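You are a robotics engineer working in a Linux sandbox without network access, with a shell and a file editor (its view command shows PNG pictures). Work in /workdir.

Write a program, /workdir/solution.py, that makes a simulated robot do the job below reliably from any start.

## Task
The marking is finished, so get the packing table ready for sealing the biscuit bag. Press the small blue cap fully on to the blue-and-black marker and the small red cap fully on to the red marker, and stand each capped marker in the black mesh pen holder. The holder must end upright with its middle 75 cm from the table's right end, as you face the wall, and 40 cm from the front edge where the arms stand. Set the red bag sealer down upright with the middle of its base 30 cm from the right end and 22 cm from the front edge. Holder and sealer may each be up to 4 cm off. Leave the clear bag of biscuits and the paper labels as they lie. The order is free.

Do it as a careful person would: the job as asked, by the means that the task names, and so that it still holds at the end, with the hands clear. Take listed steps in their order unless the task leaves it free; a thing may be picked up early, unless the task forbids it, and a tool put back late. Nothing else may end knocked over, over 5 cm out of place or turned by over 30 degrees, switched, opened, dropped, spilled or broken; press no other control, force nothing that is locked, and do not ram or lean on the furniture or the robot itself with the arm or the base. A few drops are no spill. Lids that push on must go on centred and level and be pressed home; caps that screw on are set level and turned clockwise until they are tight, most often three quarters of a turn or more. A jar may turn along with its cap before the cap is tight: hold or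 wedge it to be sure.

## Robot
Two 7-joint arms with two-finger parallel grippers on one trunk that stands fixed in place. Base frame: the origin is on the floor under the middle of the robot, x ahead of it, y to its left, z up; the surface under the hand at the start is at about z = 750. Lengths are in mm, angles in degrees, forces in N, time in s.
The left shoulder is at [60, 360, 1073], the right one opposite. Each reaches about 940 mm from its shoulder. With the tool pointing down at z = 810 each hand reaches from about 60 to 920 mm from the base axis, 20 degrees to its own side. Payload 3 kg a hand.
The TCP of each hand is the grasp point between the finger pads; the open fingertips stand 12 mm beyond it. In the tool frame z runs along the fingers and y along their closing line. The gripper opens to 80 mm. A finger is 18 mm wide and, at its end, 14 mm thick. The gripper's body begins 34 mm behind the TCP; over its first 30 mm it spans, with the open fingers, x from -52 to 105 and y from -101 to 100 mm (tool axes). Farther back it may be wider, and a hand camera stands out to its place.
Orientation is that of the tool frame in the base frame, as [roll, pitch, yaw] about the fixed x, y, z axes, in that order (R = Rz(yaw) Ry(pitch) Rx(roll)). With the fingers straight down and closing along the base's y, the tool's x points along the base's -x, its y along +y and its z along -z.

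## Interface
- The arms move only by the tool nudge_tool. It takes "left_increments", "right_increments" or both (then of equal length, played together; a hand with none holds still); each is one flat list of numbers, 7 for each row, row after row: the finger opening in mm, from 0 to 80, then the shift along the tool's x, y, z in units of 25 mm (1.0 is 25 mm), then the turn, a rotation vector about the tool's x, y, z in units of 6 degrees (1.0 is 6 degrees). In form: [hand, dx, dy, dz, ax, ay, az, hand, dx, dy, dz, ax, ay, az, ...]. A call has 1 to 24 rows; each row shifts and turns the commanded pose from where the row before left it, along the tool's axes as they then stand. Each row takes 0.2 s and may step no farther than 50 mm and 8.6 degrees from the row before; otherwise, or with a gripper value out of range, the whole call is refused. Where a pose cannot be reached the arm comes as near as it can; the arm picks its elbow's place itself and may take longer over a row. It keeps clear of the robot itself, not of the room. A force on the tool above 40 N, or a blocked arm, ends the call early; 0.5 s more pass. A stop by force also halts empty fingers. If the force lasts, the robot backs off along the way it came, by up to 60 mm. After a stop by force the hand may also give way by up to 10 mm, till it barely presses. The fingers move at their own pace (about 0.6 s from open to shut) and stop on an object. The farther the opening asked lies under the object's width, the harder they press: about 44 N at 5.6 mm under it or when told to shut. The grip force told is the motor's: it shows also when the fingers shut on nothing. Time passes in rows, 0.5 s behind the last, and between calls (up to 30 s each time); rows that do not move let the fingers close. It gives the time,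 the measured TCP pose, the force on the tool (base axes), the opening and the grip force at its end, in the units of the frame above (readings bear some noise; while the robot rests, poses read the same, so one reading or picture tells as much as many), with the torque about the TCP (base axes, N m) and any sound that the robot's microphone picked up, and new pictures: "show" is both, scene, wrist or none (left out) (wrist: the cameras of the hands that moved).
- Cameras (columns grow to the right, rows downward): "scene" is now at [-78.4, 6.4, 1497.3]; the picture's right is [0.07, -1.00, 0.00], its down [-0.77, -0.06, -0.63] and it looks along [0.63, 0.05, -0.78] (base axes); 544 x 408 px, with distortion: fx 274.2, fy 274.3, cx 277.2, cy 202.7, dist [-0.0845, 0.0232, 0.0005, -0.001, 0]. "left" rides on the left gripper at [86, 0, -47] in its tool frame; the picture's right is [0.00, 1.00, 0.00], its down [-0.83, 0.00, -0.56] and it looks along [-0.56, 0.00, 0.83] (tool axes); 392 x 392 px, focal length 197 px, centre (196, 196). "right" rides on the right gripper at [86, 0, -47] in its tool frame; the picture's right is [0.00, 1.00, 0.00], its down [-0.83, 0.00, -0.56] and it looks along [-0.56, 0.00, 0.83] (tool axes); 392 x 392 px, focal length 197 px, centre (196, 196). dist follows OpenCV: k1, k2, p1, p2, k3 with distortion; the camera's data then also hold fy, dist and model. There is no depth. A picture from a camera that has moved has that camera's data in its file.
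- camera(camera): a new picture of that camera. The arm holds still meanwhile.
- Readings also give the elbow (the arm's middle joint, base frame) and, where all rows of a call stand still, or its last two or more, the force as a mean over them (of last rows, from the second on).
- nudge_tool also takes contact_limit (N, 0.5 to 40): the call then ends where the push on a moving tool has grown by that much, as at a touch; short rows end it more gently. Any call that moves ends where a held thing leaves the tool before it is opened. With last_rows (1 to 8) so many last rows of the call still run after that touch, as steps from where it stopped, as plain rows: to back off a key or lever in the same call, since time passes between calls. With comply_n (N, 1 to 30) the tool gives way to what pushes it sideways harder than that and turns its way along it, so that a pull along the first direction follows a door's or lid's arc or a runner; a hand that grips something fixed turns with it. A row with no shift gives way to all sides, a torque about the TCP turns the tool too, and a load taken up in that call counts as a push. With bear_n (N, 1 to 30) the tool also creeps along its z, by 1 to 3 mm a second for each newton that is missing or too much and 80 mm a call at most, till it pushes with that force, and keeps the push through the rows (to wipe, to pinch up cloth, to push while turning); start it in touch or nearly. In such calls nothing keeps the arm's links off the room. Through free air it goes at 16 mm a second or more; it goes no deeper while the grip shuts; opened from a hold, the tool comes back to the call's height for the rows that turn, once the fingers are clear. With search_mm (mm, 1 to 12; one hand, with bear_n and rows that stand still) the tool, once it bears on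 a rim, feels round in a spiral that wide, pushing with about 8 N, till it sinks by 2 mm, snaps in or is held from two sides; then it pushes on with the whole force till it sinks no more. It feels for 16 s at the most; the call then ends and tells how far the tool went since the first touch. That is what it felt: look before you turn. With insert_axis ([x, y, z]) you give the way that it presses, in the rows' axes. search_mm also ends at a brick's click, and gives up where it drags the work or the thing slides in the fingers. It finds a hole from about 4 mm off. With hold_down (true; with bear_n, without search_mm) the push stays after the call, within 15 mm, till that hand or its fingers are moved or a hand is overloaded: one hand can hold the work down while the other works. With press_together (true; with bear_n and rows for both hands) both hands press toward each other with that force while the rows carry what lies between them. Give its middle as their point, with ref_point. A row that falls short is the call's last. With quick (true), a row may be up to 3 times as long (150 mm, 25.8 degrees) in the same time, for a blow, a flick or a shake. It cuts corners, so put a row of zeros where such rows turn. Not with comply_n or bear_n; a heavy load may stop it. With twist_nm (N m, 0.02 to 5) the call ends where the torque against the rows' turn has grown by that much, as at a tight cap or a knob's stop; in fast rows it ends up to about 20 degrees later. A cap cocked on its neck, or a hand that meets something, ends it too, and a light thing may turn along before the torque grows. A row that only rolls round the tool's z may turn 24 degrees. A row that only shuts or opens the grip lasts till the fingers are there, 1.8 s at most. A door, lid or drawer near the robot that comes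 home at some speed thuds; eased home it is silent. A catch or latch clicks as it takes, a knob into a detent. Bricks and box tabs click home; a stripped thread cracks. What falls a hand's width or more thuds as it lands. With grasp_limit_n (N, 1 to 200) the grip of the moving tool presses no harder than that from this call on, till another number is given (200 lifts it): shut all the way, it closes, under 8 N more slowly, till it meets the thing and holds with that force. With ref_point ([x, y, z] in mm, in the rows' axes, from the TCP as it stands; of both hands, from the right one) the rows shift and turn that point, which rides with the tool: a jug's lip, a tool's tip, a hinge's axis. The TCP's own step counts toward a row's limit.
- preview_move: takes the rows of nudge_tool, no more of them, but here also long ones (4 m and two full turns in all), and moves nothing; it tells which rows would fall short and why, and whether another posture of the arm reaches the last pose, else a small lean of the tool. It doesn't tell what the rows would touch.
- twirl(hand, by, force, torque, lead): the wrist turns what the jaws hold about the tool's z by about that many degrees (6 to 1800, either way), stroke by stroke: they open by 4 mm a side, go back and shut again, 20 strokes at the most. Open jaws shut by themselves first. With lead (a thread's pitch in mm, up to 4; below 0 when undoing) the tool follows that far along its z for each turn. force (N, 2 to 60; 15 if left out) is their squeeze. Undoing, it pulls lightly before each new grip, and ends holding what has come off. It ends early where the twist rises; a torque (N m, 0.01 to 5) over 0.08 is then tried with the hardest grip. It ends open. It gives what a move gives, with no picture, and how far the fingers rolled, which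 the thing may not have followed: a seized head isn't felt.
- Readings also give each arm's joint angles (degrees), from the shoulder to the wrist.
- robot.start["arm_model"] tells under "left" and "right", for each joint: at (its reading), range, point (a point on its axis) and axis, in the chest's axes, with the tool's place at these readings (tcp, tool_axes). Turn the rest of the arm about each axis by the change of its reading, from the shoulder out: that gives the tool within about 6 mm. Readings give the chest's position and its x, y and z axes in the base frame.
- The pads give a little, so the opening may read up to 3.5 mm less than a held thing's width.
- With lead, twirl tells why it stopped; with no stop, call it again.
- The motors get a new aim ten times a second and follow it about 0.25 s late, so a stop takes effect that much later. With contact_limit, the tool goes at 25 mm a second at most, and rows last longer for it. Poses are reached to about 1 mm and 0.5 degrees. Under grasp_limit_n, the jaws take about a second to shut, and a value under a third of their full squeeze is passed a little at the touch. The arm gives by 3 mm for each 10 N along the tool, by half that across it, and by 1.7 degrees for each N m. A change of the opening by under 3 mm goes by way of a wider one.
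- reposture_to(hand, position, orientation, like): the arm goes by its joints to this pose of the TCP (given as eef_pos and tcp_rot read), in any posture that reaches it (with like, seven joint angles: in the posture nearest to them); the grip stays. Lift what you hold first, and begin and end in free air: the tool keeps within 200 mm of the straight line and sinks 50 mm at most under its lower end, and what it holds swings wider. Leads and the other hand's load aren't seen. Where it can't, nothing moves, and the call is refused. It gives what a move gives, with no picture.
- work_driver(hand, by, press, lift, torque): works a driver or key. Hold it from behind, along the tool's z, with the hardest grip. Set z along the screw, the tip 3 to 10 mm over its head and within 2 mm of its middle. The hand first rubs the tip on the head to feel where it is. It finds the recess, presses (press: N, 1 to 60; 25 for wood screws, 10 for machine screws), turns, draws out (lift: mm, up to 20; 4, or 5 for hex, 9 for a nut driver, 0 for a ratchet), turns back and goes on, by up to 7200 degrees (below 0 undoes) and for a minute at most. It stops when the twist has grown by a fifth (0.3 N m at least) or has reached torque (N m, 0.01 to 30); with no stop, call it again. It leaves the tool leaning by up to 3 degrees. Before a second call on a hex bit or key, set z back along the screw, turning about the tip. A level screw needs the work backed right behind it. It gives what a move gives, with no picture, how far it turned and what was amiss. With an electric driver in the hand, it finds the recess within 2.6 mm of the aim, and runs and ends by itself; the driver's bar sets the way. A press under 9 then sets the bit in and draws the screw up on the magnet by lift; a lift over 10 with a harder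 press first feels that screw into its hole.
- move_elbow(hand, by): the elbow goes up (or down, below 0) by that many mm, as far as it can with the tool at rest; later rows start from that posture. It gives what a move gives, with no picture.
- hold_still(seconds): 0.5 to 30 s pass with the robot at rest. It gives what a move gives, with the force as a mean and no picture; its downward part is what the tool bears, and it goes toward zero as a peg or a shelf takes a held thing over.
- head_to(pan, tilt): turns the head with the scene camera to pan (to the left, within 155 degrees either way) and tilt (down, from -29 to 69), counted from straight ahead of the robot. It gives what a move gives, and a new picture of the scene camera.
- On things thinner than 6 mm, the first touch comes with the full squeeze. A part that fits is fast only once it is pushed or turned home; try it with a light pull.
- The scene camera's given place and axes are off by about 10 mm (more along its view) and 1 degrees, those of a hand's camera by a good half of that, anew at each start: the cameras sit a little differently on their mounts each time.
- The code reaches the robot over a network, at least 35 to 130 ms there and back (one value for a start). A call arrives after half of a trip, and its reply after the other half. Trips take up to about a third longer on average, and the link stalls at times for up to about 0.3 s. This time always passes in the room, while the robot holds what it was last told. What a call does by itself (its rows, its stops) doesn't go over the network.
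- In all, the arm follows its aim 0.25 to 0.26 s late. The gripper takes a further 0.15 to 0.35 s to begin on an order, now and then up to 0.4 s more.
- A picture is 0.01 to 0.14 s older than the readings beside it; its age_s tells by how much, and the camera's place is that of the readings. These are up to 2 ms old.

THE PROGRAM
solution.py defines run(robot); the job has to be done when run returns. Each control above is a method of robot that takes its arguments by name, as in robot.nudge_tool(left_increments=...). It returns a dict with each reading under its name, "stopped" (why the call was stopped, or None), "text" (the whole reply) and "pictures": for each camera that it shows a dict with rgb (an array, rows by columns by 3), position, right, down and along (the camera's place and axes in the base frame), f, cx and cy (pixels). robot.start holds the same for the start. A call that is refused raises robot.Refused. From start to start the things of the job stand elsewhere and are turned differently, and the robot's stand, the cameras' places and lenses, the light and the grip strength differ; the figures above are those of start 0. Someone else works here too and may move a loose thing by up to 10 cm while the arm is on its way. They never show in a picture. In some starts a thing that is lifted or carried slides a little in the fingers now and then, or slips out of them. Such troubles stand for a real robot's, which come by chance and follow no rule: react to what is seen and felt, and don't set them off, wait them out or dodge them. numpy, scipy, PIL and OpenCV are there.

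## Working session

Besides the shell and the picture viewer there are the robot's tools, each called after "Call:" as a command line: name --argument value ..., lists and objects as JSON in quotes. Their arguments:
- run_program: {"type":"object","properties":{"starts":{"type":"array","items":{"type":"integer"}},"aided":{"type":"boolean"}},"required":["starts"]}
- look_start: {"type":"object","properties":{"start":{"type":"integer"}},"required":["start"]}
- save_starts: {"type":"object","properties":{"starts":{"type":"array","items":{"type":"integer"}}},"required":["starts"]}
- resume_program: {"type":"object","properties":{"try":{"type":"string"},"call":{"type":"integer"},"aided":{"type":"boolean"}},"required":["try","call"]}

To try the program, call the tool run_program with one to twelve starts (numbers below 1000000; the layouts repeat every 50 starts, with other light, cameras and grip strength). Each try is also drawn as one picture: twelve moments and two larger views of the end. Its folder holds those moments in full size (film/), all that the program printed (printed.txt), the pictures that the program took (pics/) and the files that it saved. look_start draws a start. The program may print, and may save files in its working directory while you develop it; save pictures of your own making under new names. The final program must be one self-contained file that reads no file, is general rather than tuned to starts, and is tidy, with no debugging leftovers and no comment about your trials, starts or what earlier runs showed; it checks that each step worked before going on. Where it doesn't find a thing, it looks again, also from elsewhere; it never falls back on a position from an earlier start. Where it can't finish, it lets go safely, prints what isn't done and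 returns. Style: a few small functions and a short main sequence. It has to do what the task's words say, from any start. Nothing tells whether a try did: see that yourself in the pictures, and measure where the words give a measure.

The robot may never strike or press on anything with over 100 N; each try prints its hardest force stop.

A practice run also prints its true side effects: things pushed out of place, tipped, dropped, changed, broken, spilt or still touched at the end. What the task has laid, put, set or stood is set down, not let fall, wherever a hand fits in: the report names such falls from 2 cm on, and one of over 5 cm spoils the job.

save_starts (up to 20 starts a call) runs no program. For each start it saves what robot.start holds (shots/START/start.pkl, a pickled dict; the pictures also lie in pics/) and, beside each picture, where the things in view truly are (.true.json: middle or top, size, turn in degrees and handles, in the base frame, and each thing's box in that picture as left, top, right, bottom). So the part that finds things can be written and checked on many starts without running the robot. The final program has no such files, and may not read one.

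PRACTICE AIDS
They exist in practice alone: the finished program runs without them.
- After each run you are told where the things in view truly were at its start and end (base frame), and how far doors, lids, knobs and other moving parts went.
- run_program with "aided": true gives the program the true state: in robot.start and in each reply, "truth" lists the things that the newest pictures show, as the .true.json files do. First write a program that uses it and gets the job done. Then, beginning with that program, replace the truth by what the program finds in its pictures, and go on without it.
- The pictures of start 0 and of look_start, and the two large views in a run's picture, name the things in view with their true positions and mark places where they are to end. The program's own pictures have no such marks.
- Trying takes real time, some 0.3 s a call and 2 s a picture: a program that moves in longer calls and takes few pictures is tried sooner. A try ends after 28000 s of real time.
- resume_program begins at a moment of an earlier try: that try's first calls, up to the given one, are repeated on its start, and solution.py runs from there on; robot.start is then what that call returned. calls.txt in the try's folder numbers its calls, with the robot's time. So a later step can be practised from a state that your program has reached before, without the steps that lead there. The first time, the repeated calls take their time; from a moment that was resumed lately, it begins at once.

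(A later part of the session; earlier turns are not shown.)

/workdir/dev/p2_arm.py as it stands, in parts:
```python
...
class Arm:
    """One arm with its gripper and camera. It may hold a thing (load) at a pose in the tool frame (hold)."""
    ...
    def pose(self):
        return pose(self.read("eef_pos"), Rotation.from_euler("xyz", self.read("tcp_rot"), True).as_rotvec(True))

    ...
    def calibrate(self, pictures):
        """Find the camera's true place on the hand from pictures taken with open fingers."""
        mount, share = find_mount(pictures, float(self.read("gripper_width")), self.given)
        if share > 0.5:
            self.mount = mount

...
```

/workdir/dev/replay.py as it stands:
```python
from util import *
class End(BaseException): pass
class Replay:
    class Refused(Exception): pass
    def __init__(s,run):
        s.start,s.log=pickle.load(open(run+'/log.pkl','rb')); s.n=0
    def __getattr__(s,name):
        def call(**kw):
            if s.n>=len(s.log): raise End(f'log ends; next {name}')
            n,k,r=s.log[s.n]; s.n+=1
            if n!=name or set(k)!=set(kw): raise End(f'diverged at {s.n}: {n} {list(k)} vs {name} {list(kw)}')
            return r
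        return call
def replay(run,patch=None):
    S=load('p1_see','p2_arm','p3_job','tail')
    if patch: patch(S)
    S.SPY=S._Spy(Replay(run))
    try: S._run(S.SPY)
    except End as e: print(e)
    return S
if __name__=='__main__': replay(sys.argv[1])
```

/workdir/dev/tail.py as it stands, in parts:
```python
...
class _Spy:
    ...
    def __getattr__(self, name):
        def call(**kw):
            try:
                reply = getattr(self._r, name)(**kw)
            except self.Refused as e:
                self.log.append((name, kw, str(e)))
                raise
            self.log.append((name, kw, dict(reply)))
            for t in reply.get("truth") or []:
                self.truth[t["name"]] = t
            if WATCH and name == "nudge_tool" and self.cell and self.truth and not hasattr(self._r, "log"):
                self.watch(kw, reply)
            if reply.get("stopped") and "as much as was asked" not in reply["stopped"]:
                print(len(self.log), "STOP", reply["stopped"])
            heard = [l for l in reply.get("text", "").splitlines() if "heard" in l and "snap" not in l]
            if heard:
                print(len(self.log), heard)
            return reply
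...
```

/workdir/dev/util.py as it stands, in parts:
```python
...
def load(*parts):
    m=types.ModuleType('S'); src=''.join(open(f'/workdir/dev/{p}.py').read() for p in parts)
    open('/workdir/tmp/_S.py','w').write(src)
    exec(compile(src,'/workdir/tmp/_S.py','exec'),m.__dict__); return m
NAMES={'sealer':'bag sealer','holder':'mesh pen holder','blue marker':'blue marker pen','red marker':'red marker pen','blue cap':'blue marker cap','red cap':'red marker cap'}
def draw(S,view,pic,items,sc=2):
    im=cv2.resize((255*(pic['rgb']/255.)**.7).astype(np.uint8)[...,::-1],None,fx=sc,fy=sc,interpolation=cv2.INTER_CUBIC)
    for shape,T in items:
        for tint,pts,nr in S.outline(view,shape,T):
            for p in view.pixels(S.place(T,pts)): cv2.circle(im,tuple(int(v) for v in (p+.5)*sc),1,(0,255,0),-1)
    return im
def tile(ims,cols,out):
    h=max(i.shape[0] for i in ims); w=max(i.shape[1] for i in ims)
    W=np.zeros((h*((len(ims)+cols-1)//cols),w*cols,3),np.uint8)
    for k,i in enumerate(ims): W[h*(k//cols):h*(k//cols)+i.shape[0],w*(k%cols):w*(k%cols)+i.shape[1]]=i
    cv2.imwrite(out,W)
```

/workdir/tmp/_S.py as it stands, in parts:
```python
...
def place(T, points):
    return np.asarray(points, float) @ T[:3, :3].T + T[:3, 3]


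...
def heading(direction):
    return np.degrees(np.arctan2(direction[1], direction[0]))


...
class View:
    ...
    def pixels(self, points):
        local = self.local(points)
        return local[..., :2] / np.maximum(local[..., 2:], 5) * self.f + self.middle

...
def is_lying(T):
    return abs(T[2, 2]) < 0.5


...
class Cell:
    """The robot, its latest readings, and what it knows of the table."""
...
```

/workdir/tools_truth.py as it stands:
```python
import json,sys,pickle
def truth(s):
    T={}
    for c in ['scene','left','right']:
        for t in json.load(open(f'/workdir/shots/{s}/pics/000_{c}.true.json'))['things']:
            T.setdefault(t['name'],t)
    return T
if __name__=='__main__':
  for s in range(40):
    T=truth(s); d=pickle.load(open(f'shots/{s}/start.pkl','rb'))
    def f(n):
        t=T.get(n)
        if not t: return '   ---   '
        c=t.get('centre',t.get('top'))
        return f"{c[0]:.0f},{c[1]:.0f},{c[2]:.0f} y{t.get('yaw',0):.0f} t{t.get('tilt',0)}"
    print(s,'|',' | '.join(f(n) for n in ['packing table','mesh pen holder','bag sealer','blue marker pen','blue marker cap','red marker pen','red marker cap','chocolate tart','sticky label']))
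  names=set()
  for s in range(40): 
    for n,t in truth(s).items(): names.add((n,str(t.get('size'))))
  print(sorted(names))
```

Call:
run_program --starts '[1,2,3,4,5,6,7,8]' --aided true

```text
start 1: the program ran to its end; ended at 226 s after 135 calls; force stops 0; side effects: none; picture: runs/015_start1/film.png
truly, at the start (base frame, mm): mesh pen holder middle [660.0, 275.0, 796.0], turned -50.0 degrees; packing table top [690.0, 50.0, 750.0], turned -90.0 degrees; blue marker pen middle [405.0, 130.0, 755.0], turned -90.0 degrees; red marker pen middle [535.0, -200.0, 755.0], turned -90.0 degrees; bag sealer middle [739.0, -351.0, 789.0], turned -82.0 degrees; sealer arm middle [729.0, -282.0, 919.0], turned to 0.1 degrees (shut 0.0, open 70.0); blue marker cap middle [600.0, 150.0, 763.0], turned -90.0 degrees; sticky label middle [570.0, 237.0, 752.0], turned -59.0 degrees; backing paper middle [570.0, 237.0, 750.0], turned -59.0 degrees; pillow biscuit middle [540.0, 16.0, 767.0], turned 23.0 degrees; red marker cap middle [570.0, -150.0, 763.0], turned -90.0 degrees; chocolate tart middle [554.0, 18.0, 756.0], turned -72.0 degrees; pillow biscuit middle [509.0, 21.0, 755.0], turned -69.0 degrees; pillow biscuit middle [527.0, 15.0, 755.0], turned 16.0 degrees; pillow biscuit middle [587.0, 4.0, 755.0], turned -52.0 degrees; pillow biscuit middle [534.0, -6.0, 765.0], turned 32.0 degrees
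truly, at the end (base frame, mm): mesh pen holder middle [752.0, 134.0, 796.0], turned -51.0 degrees; packing table top [690.0, 50.0, 750.0], turned -90.0 degrees; blue marker pen middle [714.0, 137.0, 818.0], turned -177.0 degrees; red marker pen middle [756.0, 173.0, 818.0], turned -3.0 degrees; bag sealer middle [571.0, -318.0, 789.0], turned -82.0 degrees; sealer arm middle [561.0, -248.0, 919.0], turned to 0.2 degrees (shut 0.0, open 70.0); blue marker cap middle [698.0, 140.0, 871.0], turned -77.0 degrees; sticky label middle [570.0, 237.0, 752.0], turned -59.0 degrees; red marker cap middle [757.0, 187.0, 872.0], turned -55.0 degrees; sealer timer dial middle [589.0, -444.0, 780.0], turned to 77.1 degrees (shut 0.0, open 270.0); pillow biscuit middle [540.0, 16.0, 767.0], turned 23.0 degrees; pillow biscuit middle [509.0, 21.0, 755.0], turned -69.0 degrees; pillow biscuit middle [544.0, -56.0, 755.0], turned -102.0 degrees; chocolate tart middle [560.0, -32.0, 766.0], turned -33.0 degrees; pillow biscuit middle [527.0, 15.0, 755.0], turned 16.0 degrees; chocolate tart middle [554.0, 18.0, 756.0], turned -72.0 degrees
truly, parts that move: sealer arm turns from 0 (shut) to 70 (open) degrees: 0.1 at the start, -0 to 0.2 on the way, 0.2 at the end; sealer timer dial turns from 0 (shut) to 270 (open) degrees: 77.1 at the start, 77.1 to 77.1 on the way, 77.1 at the end
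51 hold blue cap err [-0.5 -0.4 -0.1]
51 hold blue marker err [0.  0.1 1.5]
54 touch -0.8 F [ 0.  -0.7 -3.9]
55 press -1.8 heard: snap F [  0.3  -2.5 -15.8]
61 hold blue marker err [ 0.5  0.2 -0.4]
98 hold red cap err [-0.2 -0.8  1.4]
98 hold red marker err [-0.5 -0.1  1.8]
100 touch -1.4 F [ 1.3 -1.3 -1.8]
101 press -2.4 heard: snap F [-0.5  0.5 -0.8]
107 hold red marker err [ 0.6  0.2 -0.7]
calls 135 pics 30 cpu 25

start 2: the program ran to its end; ended at 137 s after 81 calls; force stops 0; side effects: none; picture: runs/015_start2/film.png
truly, at the start (base frame, mm): mesh pen holder middle [703.0, 298.0, 796.0], turned -77.0 degrees; packing table top [740.0, 50.0, 750.0], turned -90.0 degrees; blue marker pen middle [455.0, 130.0, 755.0], turned -90.0 degrees; red marker pen middle [585.0, -200.0, 755.0], turned -91.0 degrees; bag sealer middle [799.0, -219.0, 789.0], turned 49.0 degrees; sealer arm middle [753.0, -272.0, 919.0], turned to 0.1 degrees (shut 0.0, open 70.0); red marker cap middle [620.0, -150.0, 763.0], turned -90.0 degrees; pillow biscuit middle [594.0, -56.0, 755.0], turned -102.0 degrees; chocolate tart middle [610.0, -32.0, 766.0], turned -33.0 degrees; pillow biscuit middle [599.0, -36.0, 755.0], turned -68.0 degrees; pillow biscuit middle [584.0, -6.0, 765.0], turned 32.0 degrees; pillow biscuit middle [584.0, -17.0, 755.0], turned -3.0 degrees; pillow biscuit middle [634.0, -20.0, 755.0], turned -60.0 degrees; pillow biscuit middle [604.0, -10.0, 755.0], turned 20.0 degrees; pillow biscuit middle [622.0, -5.0, 755.0], turned -2.0 degrees; pillow biscuit middle [590.0, 16.0, 767.0], turned 23.0 degrees
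truly, at the end (base frame, mm): mesh pen holder middle [800.0, 138.0, 796.0], turned -76.0 degrees; packing table top [740.0, 50.0, 750.0], turned -90.0 degrees; blue marker pen middle [767.0, 157.0, 818.0], turned 176.0 degrees; red marker pen middle [585.0, -203.0, 755.0], turned -91.0 degrees; bag sealer middle [799.0, -219.0, 789.0], turned 49.0 degrees; red marker cap middle [620.0, -150.0, 763.0], turned -90.0 degrees; pillow biscuit middle [594.0, -56.0, 755.0], turned -102.0 degrees; pillow biscuit middle [599.0, -36.0, 755.0], turned -68.0 degrees; chocolate tart middle [610.0, -32.0, 766.0], turned -33.0 degrees; pillow biscuit middle [619.0, -39.0, 755.0], turned -11.0 degrees; sealer arm middle [753.0, -272.0, 919.0], turned to 0.1 degrees (shut 0.0, open 70.0); biscuit bag middle [657.0, 1.0, 755.0]; chocolate tart middle [604.0, 18.0, 756.0], turned -72.0 degrees; sticky label middle [620.0, 237.0, 752.0], turned -59.0 degrees; blue marker cap middle [754.0, 166.0, 872.0], turned -72.0 degrees
truly, parts that move: sealer arm turns from 0 (shut) to 70 (open) degrees: 0.1 at the start, 0.1 to 0.1 on the way, 0.1 at the end; sealer timer dial turns from 0 (shut) to 270 (open) degrees: 77.1 at the start, 77.1 to 77.1 on the way, 77.1 at the end
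52 hold blue cap err [-1.8  0.1 -0.4]
52 hold blue marker err [-0.6 -0.4  3.8]
57 touch -2.2 F [-3.4  2.8 -1.2]
58 press -3.8 heard: snap F [ -3.4   1.6 -10.4]
64 hold blue marker err [1.2 0.3 0.2]
78 EXC Setback('the red marker was missed') stow>pick 794
calls 81 pics 19 cpu 19

start 3: the program ran to its end; ended at 115 s after 69 calls; force stops 0; side effects: marker/cap is still touched; picture: runs/015_start3/film.png
truly, at the start (base frame, mm): mesh pen holder middle [699.0, 282.0, 796.0], turned 34.0 degrees; packing table top [690.0, 50.0, 750.0], turned -90.0 degrees; blue marker pen middle [405.0, 130.0, 755.0], turned -90.0 degrees; red marker pen middle [535.0, -200.0, 755.0], turned -90.0 degrees; bag sealer middle [720.0, -243.0, 789.0], turned -120.0 degrees; sealer arm middle [755.0, -182.0, 919.0], turned to 0.1 degrees (shut 0.0, open 70.0); red marker cap middle [570.0, -150.0, 763.0], turned -90.0 degrees; blue marker cap middle [600.0, 150.0, 763.0], turned -90.0 degrees; sticky label middle [570.0, 237.0, 752.0], turned -59.0 degrees; backing paper middle [570.0, 237.0, 750.0], turned -59.0 degrees; chocolate tart middle [560.0, -32.0, 766.0], turned -33.0 degrees; pillow biscuit middle [544.0, -56.0, 755.0], turned -102.0 degrees; pillow biscuit middle [534.0, -6.0, 765.0], turned 32.0 degrees; pillow biscuit middle [534.0, -17.0, 755.0], turned -3.0 degrees; pillow biscuit middle [540.0, 16.0, 767.0], turned 23.0 degrees; pillow biscuit middle [554.0, -10.0, 755.0], turned 20.0 degrees
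truly, at the end (base frame, mm): mesh pen holder middle [748.0, 135.0, 796.0], turned 34.0 degrees; packing table top [690.0, 50.0, 750.0], turned -90.0 degrees; blue marker pen middle [716.0, 141.0, 926.0], turned 173.0 degrees; red marker pen middle [535.0, -200.0, 755.0], turned -90.0 degrees; bag sealer middle [720.0, -243.0, 789.0], turned -120.0 degrees; blue marker cap middle [706.0, 143.0, 981.0], turned -80.0 degrees; sticky label middle [570.0, 237.0, 752.0], turned -59.0 degrees; biscuit bag middle [607.0, 1.0, 755.0]; pillow biscuit middle [587.0, 4.0, 755.0], turned -52.0 degrees; chocolate tart middle [554.0, 18.0, 756.0], turned -72.0 degrees; pillow biscuit middle [540.0, 16.0, 767.0], turned 23.0 degrees; pillow biscuit middle [584.0, -20.0, 755.0], turned -60.0 degrees; chocolate tart middle [560.0, -32.0, 766.0], turned -33.0 degrees; pillow biscuit middle [534.0, -17.0, 755.0], turned -3.0 degrees; sealer arm middle [755.0, -182.0, 919.0], turned to 0.1 degrees (shut 0.0, open 70.0); sealer timer dial middle [656.0, -354.0, 780.0], turned to 77.1 degrees (shut 0.0, open 270.0)
truly, parts that move: sealer arm turns from 0 (shut) to 70 (open) degrees: 0.1 at the start, 0.1 to 0.1 on the way, 0.1 at the end; sealer timer dial turns from 0 (shut) to 270 (open) degrees: 77.1 at the start, 77.1 to 77.1 on the way, 77.1 at the end
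55 hold blue cap err [-0.2  0.4 -0.4]
55 hold blue marker err [-0.6 -0.2  2.1]
59 touch -0.5 F [-2.3  0.6 -2.4]
60 press -1.6 heard: snap F [ -1.    0.9 -14.1]
66 EXC Setback('the holder is not where it was') stow>stand_marker 945
calls 69 pics 18 cpu 19

start 4: the program ran to its end; ended at 273 s after 164 calls; force stops 0; side effects: none; picture: runs/015_start4/film.png
truly, at the start (base frame, mm): mesh pen holder middle [702.0, 353.0, 796.0], turned 106.0 degrees; packing table top [690.0, 50.0, 750.0], turned -90.0 degrees; blue marker pen middle [405.0, 130.0, 755.0], turned -90.0 degrees; red marker pen middle [535.0, -200.0, 755.0], turned -90.0 degrees; bag sealer middle [748.0, -262.0, 789.0], turned -79.0 degrees; sealer arm middle [735.0, -193.0, 919.0], turned to 0.1 degrees (shut 0.0, open 70.0); red marker cap middle [570.0, -150.0, 763.0], turned -90.0 degrees; sticky label middle [570.0, 237.0, 752.0], turned -59.0 degrees; backing paper middle [570.0, 237.0, 750.0], turned -59.0 degrees; blue marker cap middle [600.0, 150.0, 763.0], turned -90.0 degrees; chocolate tart middle [560.0, -32.0, 766.0], turned -33.0 degrees; pillow biscuit middle [544.0, -56.0, 755.0], turned -102.0 degrees; pillow biscuit middle [569.0, -39.0, 755.0], turned -11.0 degrees; pillow biscuit middle [549.0, -36.0, 755.0], turned -68.0 degrees; pillow biscuit middle [584.0, -20.0, 755.0], turned -60.0 degrees; biscuit bag middle [607.0, 1.0, 755.0]
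truly, at the end (base frame, mm): mesh pen holder middle [751.0, 127.0, 796.0], turned 107.0 degrees; packing table top [690.0, 50.0, 750.0], turned -90.0 degrees; blue marker pen middle [717.0, 145.0, 818.0], turned 135.0 degrees; red marker pen middle [733.0, 93.0, 818.0], turned -34.0 degrees; bag sealer middle [572.0, -325.0, 789.0], turned -79.0 degrees; sealer arm middle [559.0, -256.0, 919.0], turned to 0.4 degrees (shut 0.0, open 70.0); blue marker cap middle [704.0, 152.0, 872.0], turned -96.0 degrees; sticky label middle [570.0, 237.0, 752.0], turned -59.0 degrees; red marker cap middle [725.0, 80.0, 872.0], turned -78.0 degrees; pillow biscuit middle [544.0, -56.0, 755.0], turned -102.0 degrees; chocolate tart middle [560.0, -32.0, 766.0], turned -33.0 degrees; pillow biscuit middle [540.0, 16.0, 767.0], turned 23.0 degrees; pillow biscuit middle [509.0, 21.0, 755.0], turned -69.0 degrees; pillow biscuit middle [527.0, 15.0, 755.0], turned 16.0 degrees; chocolate tart middle [554.0, 18.0, 756.0], turned -72.0 degrees; pillow biscuit middle [584.0, -20.0, 755.0], turned -60.0 degrees
truly, parts that move: sealer arm turns from 0 (shut) to 70 (open) degrees: 0.1 at the start, -0 to 0.4 on the way, 0.4 at the end; sealer timer dial turns from 0 (shut) to 270 (open) degrees: 77.1 at the start, 77.1 to 77.1 on the way, 77.1 at the end; kitchen scale tare button slides from 0 (shut) to 2 (open) mm: -0 at the start, -0 to -0 on the way, -0 at the end
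64 hold blue cap err [-1.3 -0.1  0.6]
64 hold blue marker err [ 1.  -0.7  3.9]
69 touch 18.5 F [ 0.  -0.7 -0.6]
73 touch 16.5 F [ 0.2 -0.3  1.1]
79 touch -2.4 F [-0.1  0.6 -0.9]
80 press -3.2 heard: snap F [  0.6   1.2 -11. ]
86 hold blue marker err [ 2.3 -0.3 -0. ]
123 hold red cap err [-2.5  0.5  0.3]
123 hold red marker err [ 0.5 -0.1  1.4]
128 touch -0.4 F [-1.  -0.8 -0. ]
129 press -1.6 heard: snap F [-1.7 -1.9 -1.6]
135 hold red marker err [1.3 0.  0.3]
calls 164 pics 34 cpu 39

start 5: the program ran to its end; ended at 238 s after 151 calls; force stops 0; side effects: red marker is still touched; red marker/cap is still touched; sealer arm is still touched; picture: runs/015_start5/film.png
truly, at the start (base frame, mm): mesh pen holder middle [707.0, 379.0, 796.0], turned 123.0 degrees; packing table top [690.0, 100.0, 750.0], turned -90.0 degrees; blue marker pen middle [405.0, 180.0, 755.0], turned -90.0 degrees; red marker pen middle [535.0, -150.0, 755.0], turned -90.0 degrees; bag sealer middle [796.0, -241.0, 789.0], turned -15.0 degrees; sealer arm middle [728.0, -222.0, 919.0], turned to 0.1 degrees (shut 0.0, open 70.0); red marker cap middle [570.0, -100.0, 763.0], turned -90.0 degrees; sticky label middle [569.0, 287.0, 752.0], turned -59.0 degrees; backing paper middle [569.0, 287.0, 750.0], turned -59.0 degrees; chocolate tart middle [560.0, 18.0, 766.0], turned -33.0 degrees; pillow biscuit middle [544.0, -6.0, 755.0], turned -102.0 degrees; blue marker cap middle [600.0, 200.0, 763.0], turned -90.0 degrees; pillow biscuit middle [549.0, 14.0, 755.0], turned -68.0 degrees; pillow biscuit middle [564.0, 27.0, 755.0], turned 17.0 degrees; pillow biscuit middle [584.0, 30.0, 755.0], turned -60.0 degrees; pillow biscuit middle [534.0, 44.0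, 765.0], turned 32.0 degrees
truly, at the end (base frame, mm): mesh pen holder middle [748.0, 185.0, 796.0], turned 123.0 degrees; packing table top [690.0, 100.0, 750.0], turned -90.0 degrees; blue marker pen middle [710.0, 193.0, 818.0], turned -177.0 degrees; red marker pen middle [641.0, -131.0, 826.0], turned 10.0 degrees; bag sealer middle [804.0, -214.0, 802.0], turned -17.0 degrees; red marker cap middle [639.0, -67.0, 890.0], turned -69.0 degrees; sealer arm middle [761.0, -121.0, 909.0], turned to 0.0 degrees (shut 0.0, open 70.0); chocolate tart middle [560.0, 18.0, 766.0], turned -33.0 degrees; pillow biscuit middle [569.0, 11.0, 755.0], turned -11.0 degrees; pillow biscuit middle [584.0, 30.0, 755.0], turned -60.0 degrees; pillow biscuit middle [544.0, -6.0, 755.0], turned -102.0 degrees; biscuit bag middle [607.0, 51.0, 755.0]; pillow biscuit middle [549.0, 14.0, 755.0], turned -68.0 degrees; chocolate tart middle [554.0, 68.0, 756.0], turned -72.0 degrees; sticky label middle [569.0, 287.0, 752.0], turned -59.0 degrees
truly, parts that move: sealer arm turns from 0 (shut) to 70 (open) degrees: 0.1 at the start, -0 to 7.8 on the way, 0 at the end
62 hold blue cap err [-1.3  0.2  0.3]
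62 hold blue marker err [-0.   0.5  2.3]
65 touch -1.1 F [-0.7  0.2 -0.8]
66 press -2.3 heard: snap F [  0.4  -0.9 -11.1]
72 hold blue marker err [0.5 0.  0.2]
106 hold red cap err [ 3.   0.3 -0.7]
106 hold red marker err [ 1.3 -0.2  1.3]
111 touch 19.3 F [0.2 0.2 0.5]
116 touch 11.6 F [-0.2  0.8 -1.5]
122 touch 8.5 F [-1.1 -1.3 -0.2]
123 press -1.8  F [-0.7 -0.8 -1.4]
129 touch -2.0 F [-2.4  0.3 -3.4]
130 press -1.8  F [-1.3 -0.3 -1.7]
135 touch 19.4 F [-0.5 -0.4  0.5]
141 touch 19.6 F [ 1.1  0.4 -0.1]
147 touch 18.9 F [-0.4  0.9  2.3]
148 EXC Setback('the red cap did not go on') stow>cap_marker>press_cap_on 905
calls 151 pics 30 cpu 34

start 6: the program ran to its end; ended at 225 s after 138 calls; force stops 0; side effects: none; picture: runs/015_start6/film.png
truly, at the start (base frame, mm): mesh pen holder middle [608.0, 336.0, 796.0], turned -108.0 degrees; packing table top [640.0, 50.0, 750.0], turned -90.0 degrees; blue marker pen middle [355.0, 130.0, 755.0], turned -90.0 degrees; red marker pen middle [485.0, -200.0, 755.0], turned -90.0 degrees; bag sealer middle [729.0, -262.0, 789.0], turned -30.0 degrees; sealer arm middle [668.0, -227.0, 919.0], turned to 0.1 degrees (shut 0.0, open 70.0); red marker cap middle [520.0, -150.0, 763.0], turned -90.0 degrees; blue marker cap middle [550.0, 150.0, 763.0], turned -90.0 degrees; sticky label middle [520.0, 237.0, 752.0], turned -59.0 degrees; backing paper middle [520.0, 237.0, 750.0], turned -59.0 degrees; chocolate tart middle [510.0, -32.0, 766.0], turned -33.0 degrees; pillow biscuit middle [494.0, -56.0, 755.0], turned -102.0 degrees; pillow biscuit middle [519.0, -39.0, 755.0], turned -11.0 degrees; pillow biscuit middle [534.0, -20.0, 755.0], turned -60.0 degrees; pillow biscuit middle [499.0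, -36.0, 755.0], turned -68.0 degrees; biscuit bag middle [557.0, 1.0, 755.0]
truly, at the end (base frame, mm): mesh pen holder middle [696.0, 134.0, 796.0], turned -108.0 degrees; packing table top [640.0, 50.0, 750.0], turned -90.0 degrees; blue marker pen middle [678.0, 168.0, 818.0], turned 168.0 degrees; red marker pen middle [661.0, 116.0, 818.0], turned -32.0 degrees; bag sealer middle [512.0, -312.0, 789.0], turned -30.0 degrees; sealer arm middle [456.0, -279.0, 918.0], turned to 2.8 degrees (shut 0.0, open 70.0); blue marker cap middle [672.0, 182.0, 872.0], turned -72.0 degrees; sticky label middle [520.0, 237.0, 752.0], turned -59.0 degrees; sealer timer dial middle [623.0, -377.0, 780.0], turned to 77.1 degrees (shut 0.0, open 270.0); pillow biscuit middle [490.0, 16.0, 767.0], turned 23.0 degrees; pillow biscuit middle [459.0, 21.0, 755.0], turned -69.0 degrees; chocolate tart middle [504.0, 18.0, 756.0], turned -72.0 degrees; pillow biscuit middle [477.0, 15.0, 755.0], turned 16.0 degrees; pillow biscuit middle [484.0, -6.0, 765.0], turned 32.0 degrees; pillow biscuit middle [482.0, 0.0, 755.0], turned 27.0 degrees; chocolate tart middle [510.0, -32.0, 766.0], turned -33.0 degrees
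truly, parts that move: sealer arm turns from 0 (shut) to 70 (open) degrees: 0.1 at the start, -0 to 3.1 on the way, 2.8 at the end; sealer timer dial turns from 0 (shut) to 270 (open) degrees: 77.1 at the start, 77.1 to 77.1 on the way, 77.1 at the end
51 hold blue cap err [-0.5  0.5  0.4]
51 hold blue marker err [-0.5  0.6  1.9]
55 touch -0.8 F [-1.2 -0.6  0.1]
56 press -2.2 heard: snap F [ -2.   -0.3 -12.2]
62 hold blue marker err [1.7 0.2 0.8]
98 hold red cap err [-2.2  0.5  0.4]
98 hold red marker err [-0.4 -0.3  1.4]
103 touch -0.4 F [-1.4 -0.4  0.2]
104 press -1.7 heard: snap F [-1.8 -0.7 -0.7]
110 hold red marker err [ 2.  -0.1 -0.2]
calls 138 pics 30 cpu 22

start 7: the program ran to its end; ended at 240 s after 139 calls; force stops 0; side effects: none; picture: runs/015_start7/film.png
truly, at the start (base frame, mm): mesh pen holder middle [679.0, 261.0, 796.0], turned -138.0 degrees; packing table top [690.0, 50.0, 750.0], turned -90.0 degrees; blue marker pen middle [405.0, 130.0, 755.0], turned -90.0 degrees; red marker pen middle [535.0, -200.0, 755.0], turned -90.0 degrees; bag sealer middle [763.0, -283.0, 789.0], turned -65.0 degrees; sealer arm middle [733.0, -219.0, 920.0], turned to 0.1 degrees (shut 0.0, open 70.0); blue marker cap middle [600.0, 150.0, 763.0], turned -90.0 degrees; sticky label middle [569.0, 237.0, 752.0], turned -59.0 degrees; red marker cap middle [570.0, -150.0, 763.0], turned -90.0 degrees; pillow biscuit middle [540.0, 16.0, 767.0], turned 23.0 degrees; chocolate tart middle [554.0, 18.0, 756.0], turned -72.0 degrees; pillow biscuit middle [509.0, 21.0, 755.0], turned -69.0 degrees; pillow biscuit middle [527.0, 15.0, 755.0], turned 16.0 degrees; pillow biscuit middle [534.0, -6.0, 765.0], turned 32.0 degrees; pillow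 biscuit middle [532.0, 0.0, 755.0], turned 27.0 degrees; pillow biscuit middle [587.0, 4.0, 755.0], turned -52.0 degrees
truly, at the end (base frame, mm): mesh pen holder middle [748.0, 128.0, 796.0], turned -138.0 degrees; packing table top [690.0, 50.0, 750.0], turned -90.0 degrees; blue marker pen middle [709.0, 130.0, 818.0], turned 144.0 degrees; red marker pen middle [751.0, 167.0, 818.0], turned -5.0 degrees; bag sealer middle [566.0, -311.0, 789.0], turned -65.0 degrees; sealer arm middle [538.0, -251.0, 918.0], turned to 2.4 degrees (shut 0.0, open 70.0); blue marker cap middle [694.0, 130.0, 872.0], turned -100.0 degrees; sticky label middle [569.0, 237.0, 752.0], turned -59.0 degrees; red marker cap middle [750.0, 181.0, 873.0], turned -54.0 degrees; sealer timer dial middle [620.0, -428.0, 780.0], turned to 77.1 degrees (shut 0.0, open 270.0); pillow biscuit middle [540.0, 16.0, 767.0], turned 23.0 degrees; pillow biscuit middle [509.0, 21.0, 755.0], turned -69.0 degrees; pillow biscuit middle [544.0, -56.0, 755.0], turned -102.0 degrees; chocolate tart middle [560.0, -32.0, 766.0], turned -33.0 degrees; pillow biscuit middle [527.0, 15.0, 755.0], turned 16.0 degrees; chocolate tart middle [554.0, 18.0, 756.0], turned -72.0 degrees
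truly, parts that move: sealer arm turns from 0 (shut) to 70 (open) degrees: 0.1 at the start, -0 to 2.7 on the way, 2.4 at the end; sealer timer dial turns from 0 (shut) to 270 (open) degrees: 77.1 at the start, 77.1 to 77.1 on the way, 77.1 at the end
51 hold blue cap err [-0.6  0.1  0.4]
51 hold blue marker err [-0.9 -0.3  1.4]
55 touch 0.0 F [-0.2  0.1  0. ]
56 press -1.4 heard: snap F [ -1.1  -0.5 -12.7]
62 hold blue marker err [ 0.6 -0.6 -0.2]
97 hold red cap err [-0.4  0.3  0.2]
97 hold red marker err [-0.6  0.7  1.8]
102 touch -0.8 F [-0.   0.1  0.2]
103 press -1.8 heard: snap F [-1.3  0.  -0.4]
109 hold red marker err [-0.2 -0.3  0.6]
calls 139 pics 30 cpu 26

start 8: the program ran to its end; ended at 219 s after 129 calls; force stops 0; side effects: none; picture: runs/015_start8/film.png
truly, at the start (base frame, mm): mesh pen holder middle [749.0, 348.0, 796.0], turned 109.0 degrees; packing table top [740.0, 50.0, 750.0], turned -90.0 degrees; blue marker pen middle [455.0, 130.0, 755.0], turned -90.0 degrees; red marker pen middle [585.0, -200.0, 755.0], turned -90.0 degrees; bag sealer middle [830.0, -320.0, 789.0], turned -58.0 degrees; sticky label middle [619.0, 237.0, 752.0], turned -59.0 degrees; backing paper middle [619.0, 237.0, 750.0], turned -59.0 degrees; blue marker cap middle [650.0, 150.0, 763.0], turned -90.0 degrees; sealer arm middle [793.0, -260.0, 920.0], turned to 0.1 degrees (shut 0.0, open 70.0); red marker cap middle [620.0, -150.0, 763.0], turned -90.0 degrees; pillow biscuit middle [590.0, 16.0, 767.0], turned 23.0 degrees; pillow biscuit middle [594.0, -56.0, 755.0], turned -102.0 degrees; chocolate tart middle [604.0, 18.0, 756.0], turned -72.0 degrees; chocolate tart middle [610.0, -32.0, 766.0], turned -33.0 degrees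; pillow biscuit middle [559.0, 21.0, 755.0], turned -69.0 degrees; pillow biscuit middle [577.0, 15.0, 755.0], turned 16.0 degrees
truly, at the end (base frame, mm): mesh pen holder middle [800.0, 130.0, 796.0], turned 109.0 degrees; packing table top [740.0, 50.0, 750.0], turned -90.0 degrees; blue marker pen middle [765.0, 147.0, 818.0], turned 145.0 degrees; red marker pen middle [783.0, 95.0, 818.0], turned -30.0 degrees; bag sealer middle [769.0, -337.0, 789.0], turned -89.0 degrees; sealer arm middle [767.0, -270.0, 918.0], turned to 2.3 degrees (shut 0.0, open 70.0); chocolate tart middle [610.0, -32.0, 766.0], turned -33.0 degrees; sticky label middle [619.0, 237.0, 752.0], turned -59.0 degrees; biscuit bag middle [657.0, 1.0, 755.0]; blue marker cap middle [752.0, 154.0, 872.0], turned -95.0 degrees; red marker cap middle [777.0, 82.0, 872.0], turned -83.0 degrees; chocolate tart middle [604.0, 18.0, 756.0], turned -72.0 degrees
truly, parts that move: sealer arm turns from 0 (shut) to 70 (open) degrees: 0.1 at the start, 0.1 to 2.3 on the way, 2.3 at the end
54 hold blue cap err [-0.8  0.5  0.3]
54 hold blue marker err [-0.1  0.   1. ]
59 touch 0.5 F [-0.8  1.  -0.8]
60 press -0.9 heard: snap F [ -2.1  -0.8 -12.4]
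66 hold blue marker err [ 1.2 -0.3  0.3]
100 hold red cap err [-0.3 -0.1  0.3]
100 hold red marker err [-0.9  0.1  1.5]
105 touch -0.4 F [-0.3 -0.1 -1.1]
106 press -2.0 heard: snap F [-1.6 -1.  -1.3]
112 hold red marker err [ 0.3  0.1 -0.1]
126 STOP stopped in row 9 (right hand): the held thing left the tool; the commanded pose is now the measured one
126 EXC Setback('the sealer slipped out of the fingers') carry>reach>play 577
calls 129 pics 28 cpu 20
```

View /workdir/runs/015_start5/film.png

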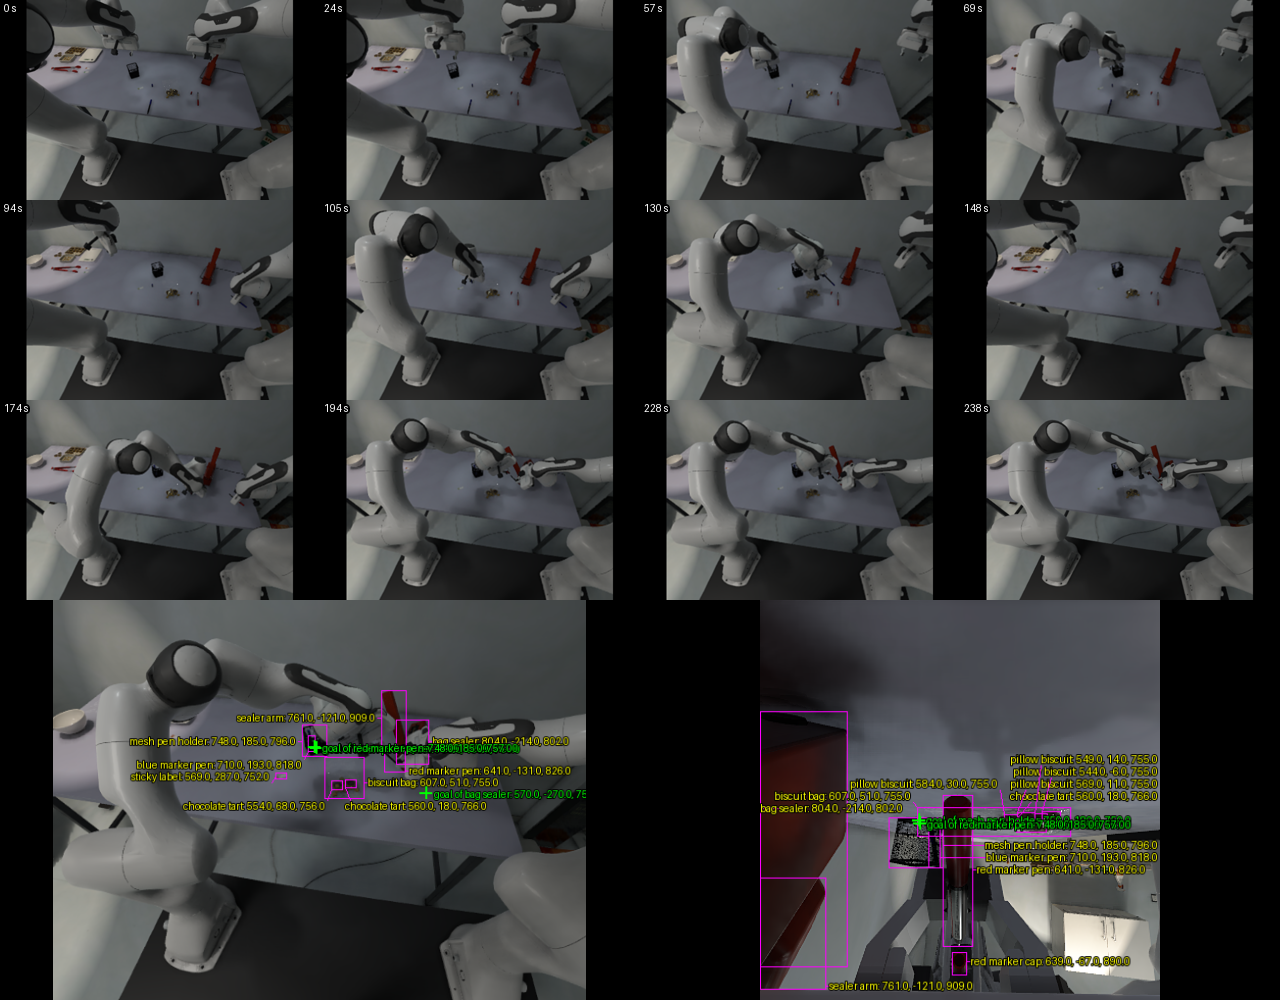

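```bash
cd /workdir; sed -i 's/not hasattr(self._r, "log")/type(self._r).__name__ != "Replay"/' dev/tail.py
cat > dev/t_find.py <<'E'
"""replay a run, print every find with its error, draw the chosen ones: python dev/t_find.py RUN [numbers]"""
from replay import *
import replay as R
ims=[]
def patch(S):
    view=S.Arm.view
    def v(self,pic):
        w=view(self,pic); w.pic=pic; return w
    S.Arm.view=v; S.DBG=lambda *a:None
    find=S.find
    def f(th,views,*a,**k):
        T=find(th,views,*a,**k); t=S.SPY.truth.get(NAMES[th.name])
        P=T if T is not None else th.pose
        print(len(ims),'call',len(S.SPY.log),th.name,None if T is None else (T[:2,3].round(),round(S.heading(T[:2,2 if S.is_lying(T) else 0]))),'err',T[:2,3]-t['centre'][:2] if t and T is not None else '',getattr(th,'dbg',''))
        ims.append(draw(S,views[-1],views[-1].pic,[(th.shape,P)] if P is not None else [],1.6))
        return T
    S.find=f
try: replay(sys.argv[1],patch)
except Exception as e: print(repr(e))
sel=[int(x) for x in sys.argv[2:]] or range(len(ims))[-6:]
tile([ims[i] for i in sel],3,'tmp/f.png')
E
python dev/t_find.py runs/015_start5
```

```text
0 call 8 sealer None err  (np.float64(0.47), np.int64(94), 2)
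1 call 8 holder (array([710., 375.]), 33) err [ 3.2 -3.6] (np.float64(0.91), np.int64(116), 4)
2 call 8 blue marker (array([405., 178.]), 180) err [ 0.1 -1.7] (np.float64(1.0), np.int64(137), 1)
3 call 8 red marker (array([ 535., -150.]), -4) err [ 0.3 -0.4] (np.float64(0.66), np.int64(138), 4)
4 call 8 blue cap (array([602., 197.]), 0) err [ 1.6 -3.1] (np.float64(1.0), np.int64(24), 3)
5 call 8 red cap (array([ 569., -103.]), 0) err [-1.3 -2.5] (np.float64(0.81), np.int64(46), 5)
6 call 16 sealer None err  (np.float64(0.49), np.int64(212), 2)
7 call 16 holder (array([710., 376.]), 33) err [ 2.8 -2.7] (np.float64(0.81), np.int64(215), 5)
8 call 16 blue marker (array([405., 179.]), 180) err [-0.3 -1.5] (np.float64(0.79), np.int64(209), 2)
9 call 16 red marker (array([ 535., -150.]), -3) err [ 0.1 -0. ] (np.float64(0.69), np.int64(286), 2)
10 call 16 blue cap (array([601., 197.]), 0) err [ 0.7 -2.6] (np.float64(0.82), np.int64(51), 5)
11 call 16 red cap (array([ 569., -101.]), 0) err [-1.4 -1.1] (np.float64(0.76), np.int64(67), 5)
12 call 18 holder (array([708., 378.]), 33) err [ 1.4 -0.7] (np.float64(0.91), np.int64(64), 1)
13 call 31 holder (array([750., 185.]), 34) err [2.1 0. ] (np.float64(0.86), np.int64(60), 1)
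14 call 35 blue marker (array([403., 180.]), -180) err [-2.4 -0.5] (np.float64(1.0), np.int64(138), 1)
15 call 45 blue cap (array([601., 200.]), 0) err [ 0.8 -0.2] (np.float64(1.0), np.int64(38), 2)
16 call 72 holder (array([749., 184.]), 33) err [ 1.4 -0.5] (np.float64(0.83), np.int64(58), 2)
17 call 80 red marker (array([ 536., -150.]), 0) err [1.1 0.3] (np.float64(0.81), np.int64(105), 1)
18 call 87 red cap (array([ 570., -101.]), 0) err [ 0.4 -0.6] (np.float64(1.0), np.int64(37), 2)
Setback('the red cap did not go on')
```

```bash
cd /workdir; cat > dev/data.py <<'E'
"""calibrated survey views with truth from logs"""
from util import *
def survey_views(S,run,n=2):
    start,log=pickle.load(open(run+'/log.pkl','rb')); s=int(run.split('start')[1])%50
    cell=S.Cell(types.SimpleNamespace(start=start)); views=[]
    for arm in (cell.right,cell.left):
        P=[r['pictures'][arm.side] for nm,k,r in log if nm=='camera' and k['camera']==arm.side][:n]
        arm.calibrate(P)
        for p in P:
            v=arm.view(p); v.pic=p; views.append(v)
    return s,cell,views
E
cat > tmp/d3.py <<'E'
import sys; sys.path.insert(0,'dev')
from data import *
S=load('p1_see','p2_arm','p3_job')
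ims=[]
for run in ['runs/015_start5','runs/015_start8','runs/012_start0','runs/012_start9']:
    s,cell,views=survey_views(S,run); t=truth(s)['bag sealer']; T=S.pose((*t['centre'][:2],750),S.Z*t['yaw'])
    th=cell.things['sealer']
    for v in (views[1],views[2]):
        im=draw(S,v,v.pic,[(th.shape,T)],3); p=(v.pixels(S.place(T,(0,0,110)))*3).astype(int).clip(250,392*3-250)
        ims.append(im[p[1]-250:p[1]+250,p[0]-250:p[0]+250])
tile(ims,4,'tmp/f.png')
E
python tmp/d3.py
```

```text
(no output)
```

View /workdir/tmp/f.png

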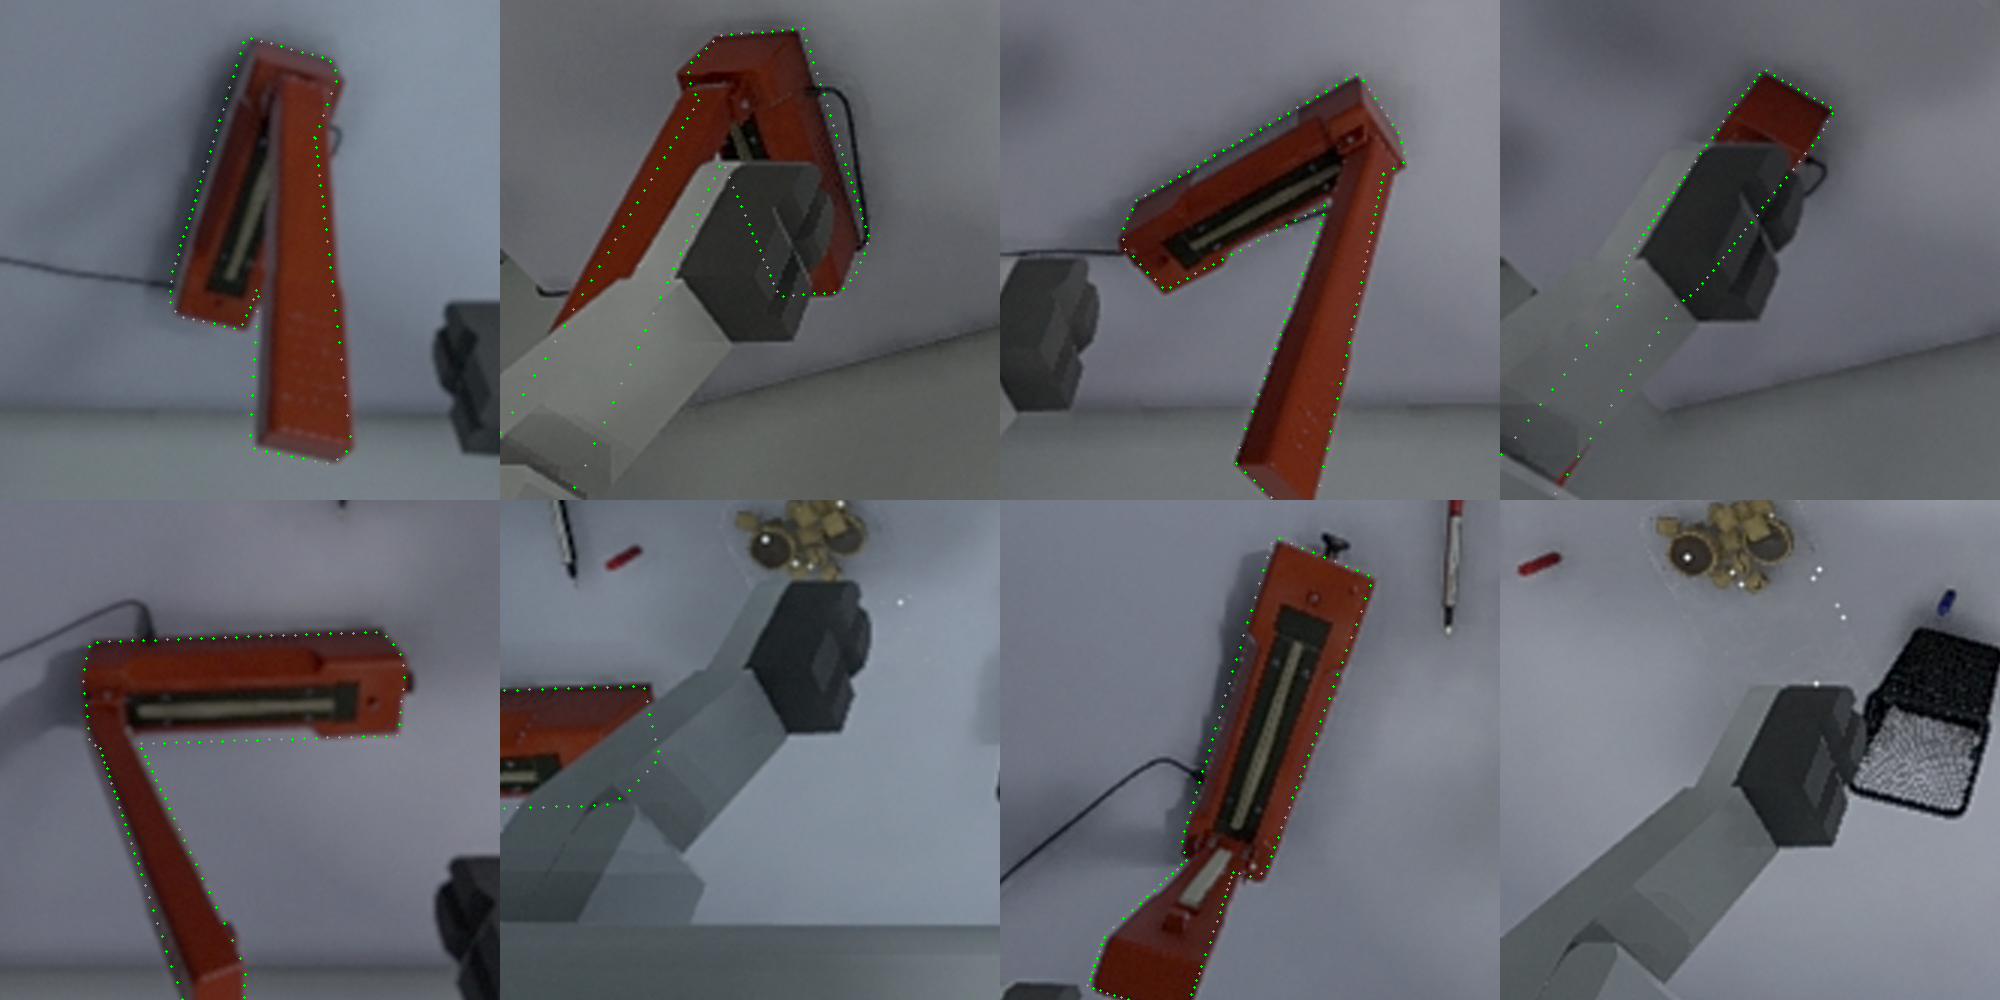

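```bash
cd /workdir; python dev/t_find.py runs/015_start3 | tail -3; cp tmp/f.png tmp/f3.png; python dev/t_find.py runs/015_start2 | tail -2; cp tmp/f.png tmp/f2.png;  python dev/t_find.py runs/015_start8 | tail -2; cp tmp/f.png tmp/f8.png
cat > dev/calls.py <<'E'
"""python dev/calls.py RUN first last: one line a call"""
from util import *
start,log=pickle.load(open(sys.argv[1]+'/log.pkl','rb'))
for i in range(int(sys.argv[2])-1,min(len(log),int(sys.argv[3]))):
    n,k,r=log[i]
    if n!='nudge_tool': print(i+1,n,k); continue
    for h in ('left','right'):
        if h+'_increments' in k:
            print(i+1,h[0],len(k[h+'_increments'])//7,r[h+'_eef_pos'],r[h+'_tcp_rot'],'F',r[h+'_force'],'T',r[h+'_ft_torque'],'w',r[h+'_gripper_width'],r[h+'_grip_force'],k.get('contact_limit',''),(r['stopped'] or '')[14:60])
E
python dev/calls.py runs/015_start2 73 79;  python dev/calls.py runs/015_start8 118 127
python - <<'E'
import cv2,numpy as np
ims=[cv2.imread(f'/workdir/tmp/f{s}.png')[627:,1254:] for s in (3,2,8)]
cv2.imwrite('/workdir/tmp/f.png',np.hstack(ims))
E
```

```text
9 call 37 blue cap (array([600., 150.]), 0) err [ 0.4 -0.4] (np.float64(1.0), np.int64(38), 2)
10 call 66 holder None err  (np.float64(0.37), np.int64(26), 1)
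Setback('the holder is not where it was')
11 call 73 red marker (array([ 587., -200.]), -1) err [2.3 0.2] (np.float64(0.82), np.int64(108), 1)
Setback('the red marker was missed')
126 STOP stopped in row 9 (right hand): the held thing left the tool; the commanded pose is now the measured one
Setback('the sealer slipped out of the fingers')
73 camera {'camera': 'right'}
74 r 2 [570.9, -199.2, 790.6] [-180.0, 0.1, 179.2] F [0.1, -0.6, 0.4] T [0.0, -0.02, 0.0] w 27.7 0.0  
75 r 1 [569.8, -199.5, 790.5] [179.5, 0.1, 179.7] F [0.4, 0.1, 0.1] T [0.01, -0.01, -0.01] w 27.7 0.1  
76 r 10 [567.4, -199.7, 767.0] [180.0, 0.1, 179.7] F [0.9, 0.4, 0.4] T [0.01, -0.01, 0.01] w 27.8 0.7 3  10 (right hand): the force on the tool change
77 r 5 [567.3, -199.7, 767.0] [180.0, 0.1, 179.7] F [1.4, 0.7, 1.5] T [0.04, -0.04, 0.0] w 27.8 0.0  
78 r 4 [566.5, -199.0, 837.0] [180.0, -0.2, 179.2] F [0.3, 0.1, -0.6] T [-0.04, 0.0, -0.03] w 28.0 0.0  
79 camera {'camera': 'left'}
118 l 12 [499.2, 398.2, 1100.0] [179.8, 0.1, 135.2] F [-0.1, 0.9, 0.5] T [-0.01, 0.04, 0.02] w 23.5 0.2  
119 r 13 [811.7, -287.7, 1086.8] [-179.7, 0.0, 121.6] F [-0.3, 0.7, 0.0] T [-0.04, -0.05, 0.0] w 72.0 0.0  
120 camera {'camera': 'right'}
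121 r 2 [811.0, -287.8, 1044.2] [179.6, 0.0, 122.7] F [-0.4, 0.5, -0.1] T [0.03, -0.01, 0.02] w 72.0 0.1  
122 r 1 [810.0, -287.9, 1044.5] [-179.7, 0.2, 122.1] F [0.3, 0.2, -0.6] T [0.0, 0.0, -0.04] w 72.0 0.1  
123 r 10 [809.1, -289.3, 1015.9] [179.8, -0.2, 122.6] F [0.4, -0.3, 0.5] T [0.05, 0.0, 0.01] w 72.0 0.1 3 
124 r 5 [809.2, -288.8, 1016.0] [179.9, -0.2, 122.6] F [1.6, 0.7, 0.2] T [-0.04, 0.01, 0.0] w 36.9 31.2  
125 r 2 [808.8, -288.4, 1040.0] [179.6, 0.1, 122.5] F [1.3, -1.1, 7.9] T [0.06, 0.14, -0.06] w 36.6 30.0  
126 r 11 [672.0, -289.6, 1035.8] [179.6, 0.0, 122.6] F [-1.6, -1.7, 0.9] T [0.0, -0.08, -0.02] w 0.0 23.7   9 (right hand): the held thing left the tool;
127 camera {'camera': 'left'}
```

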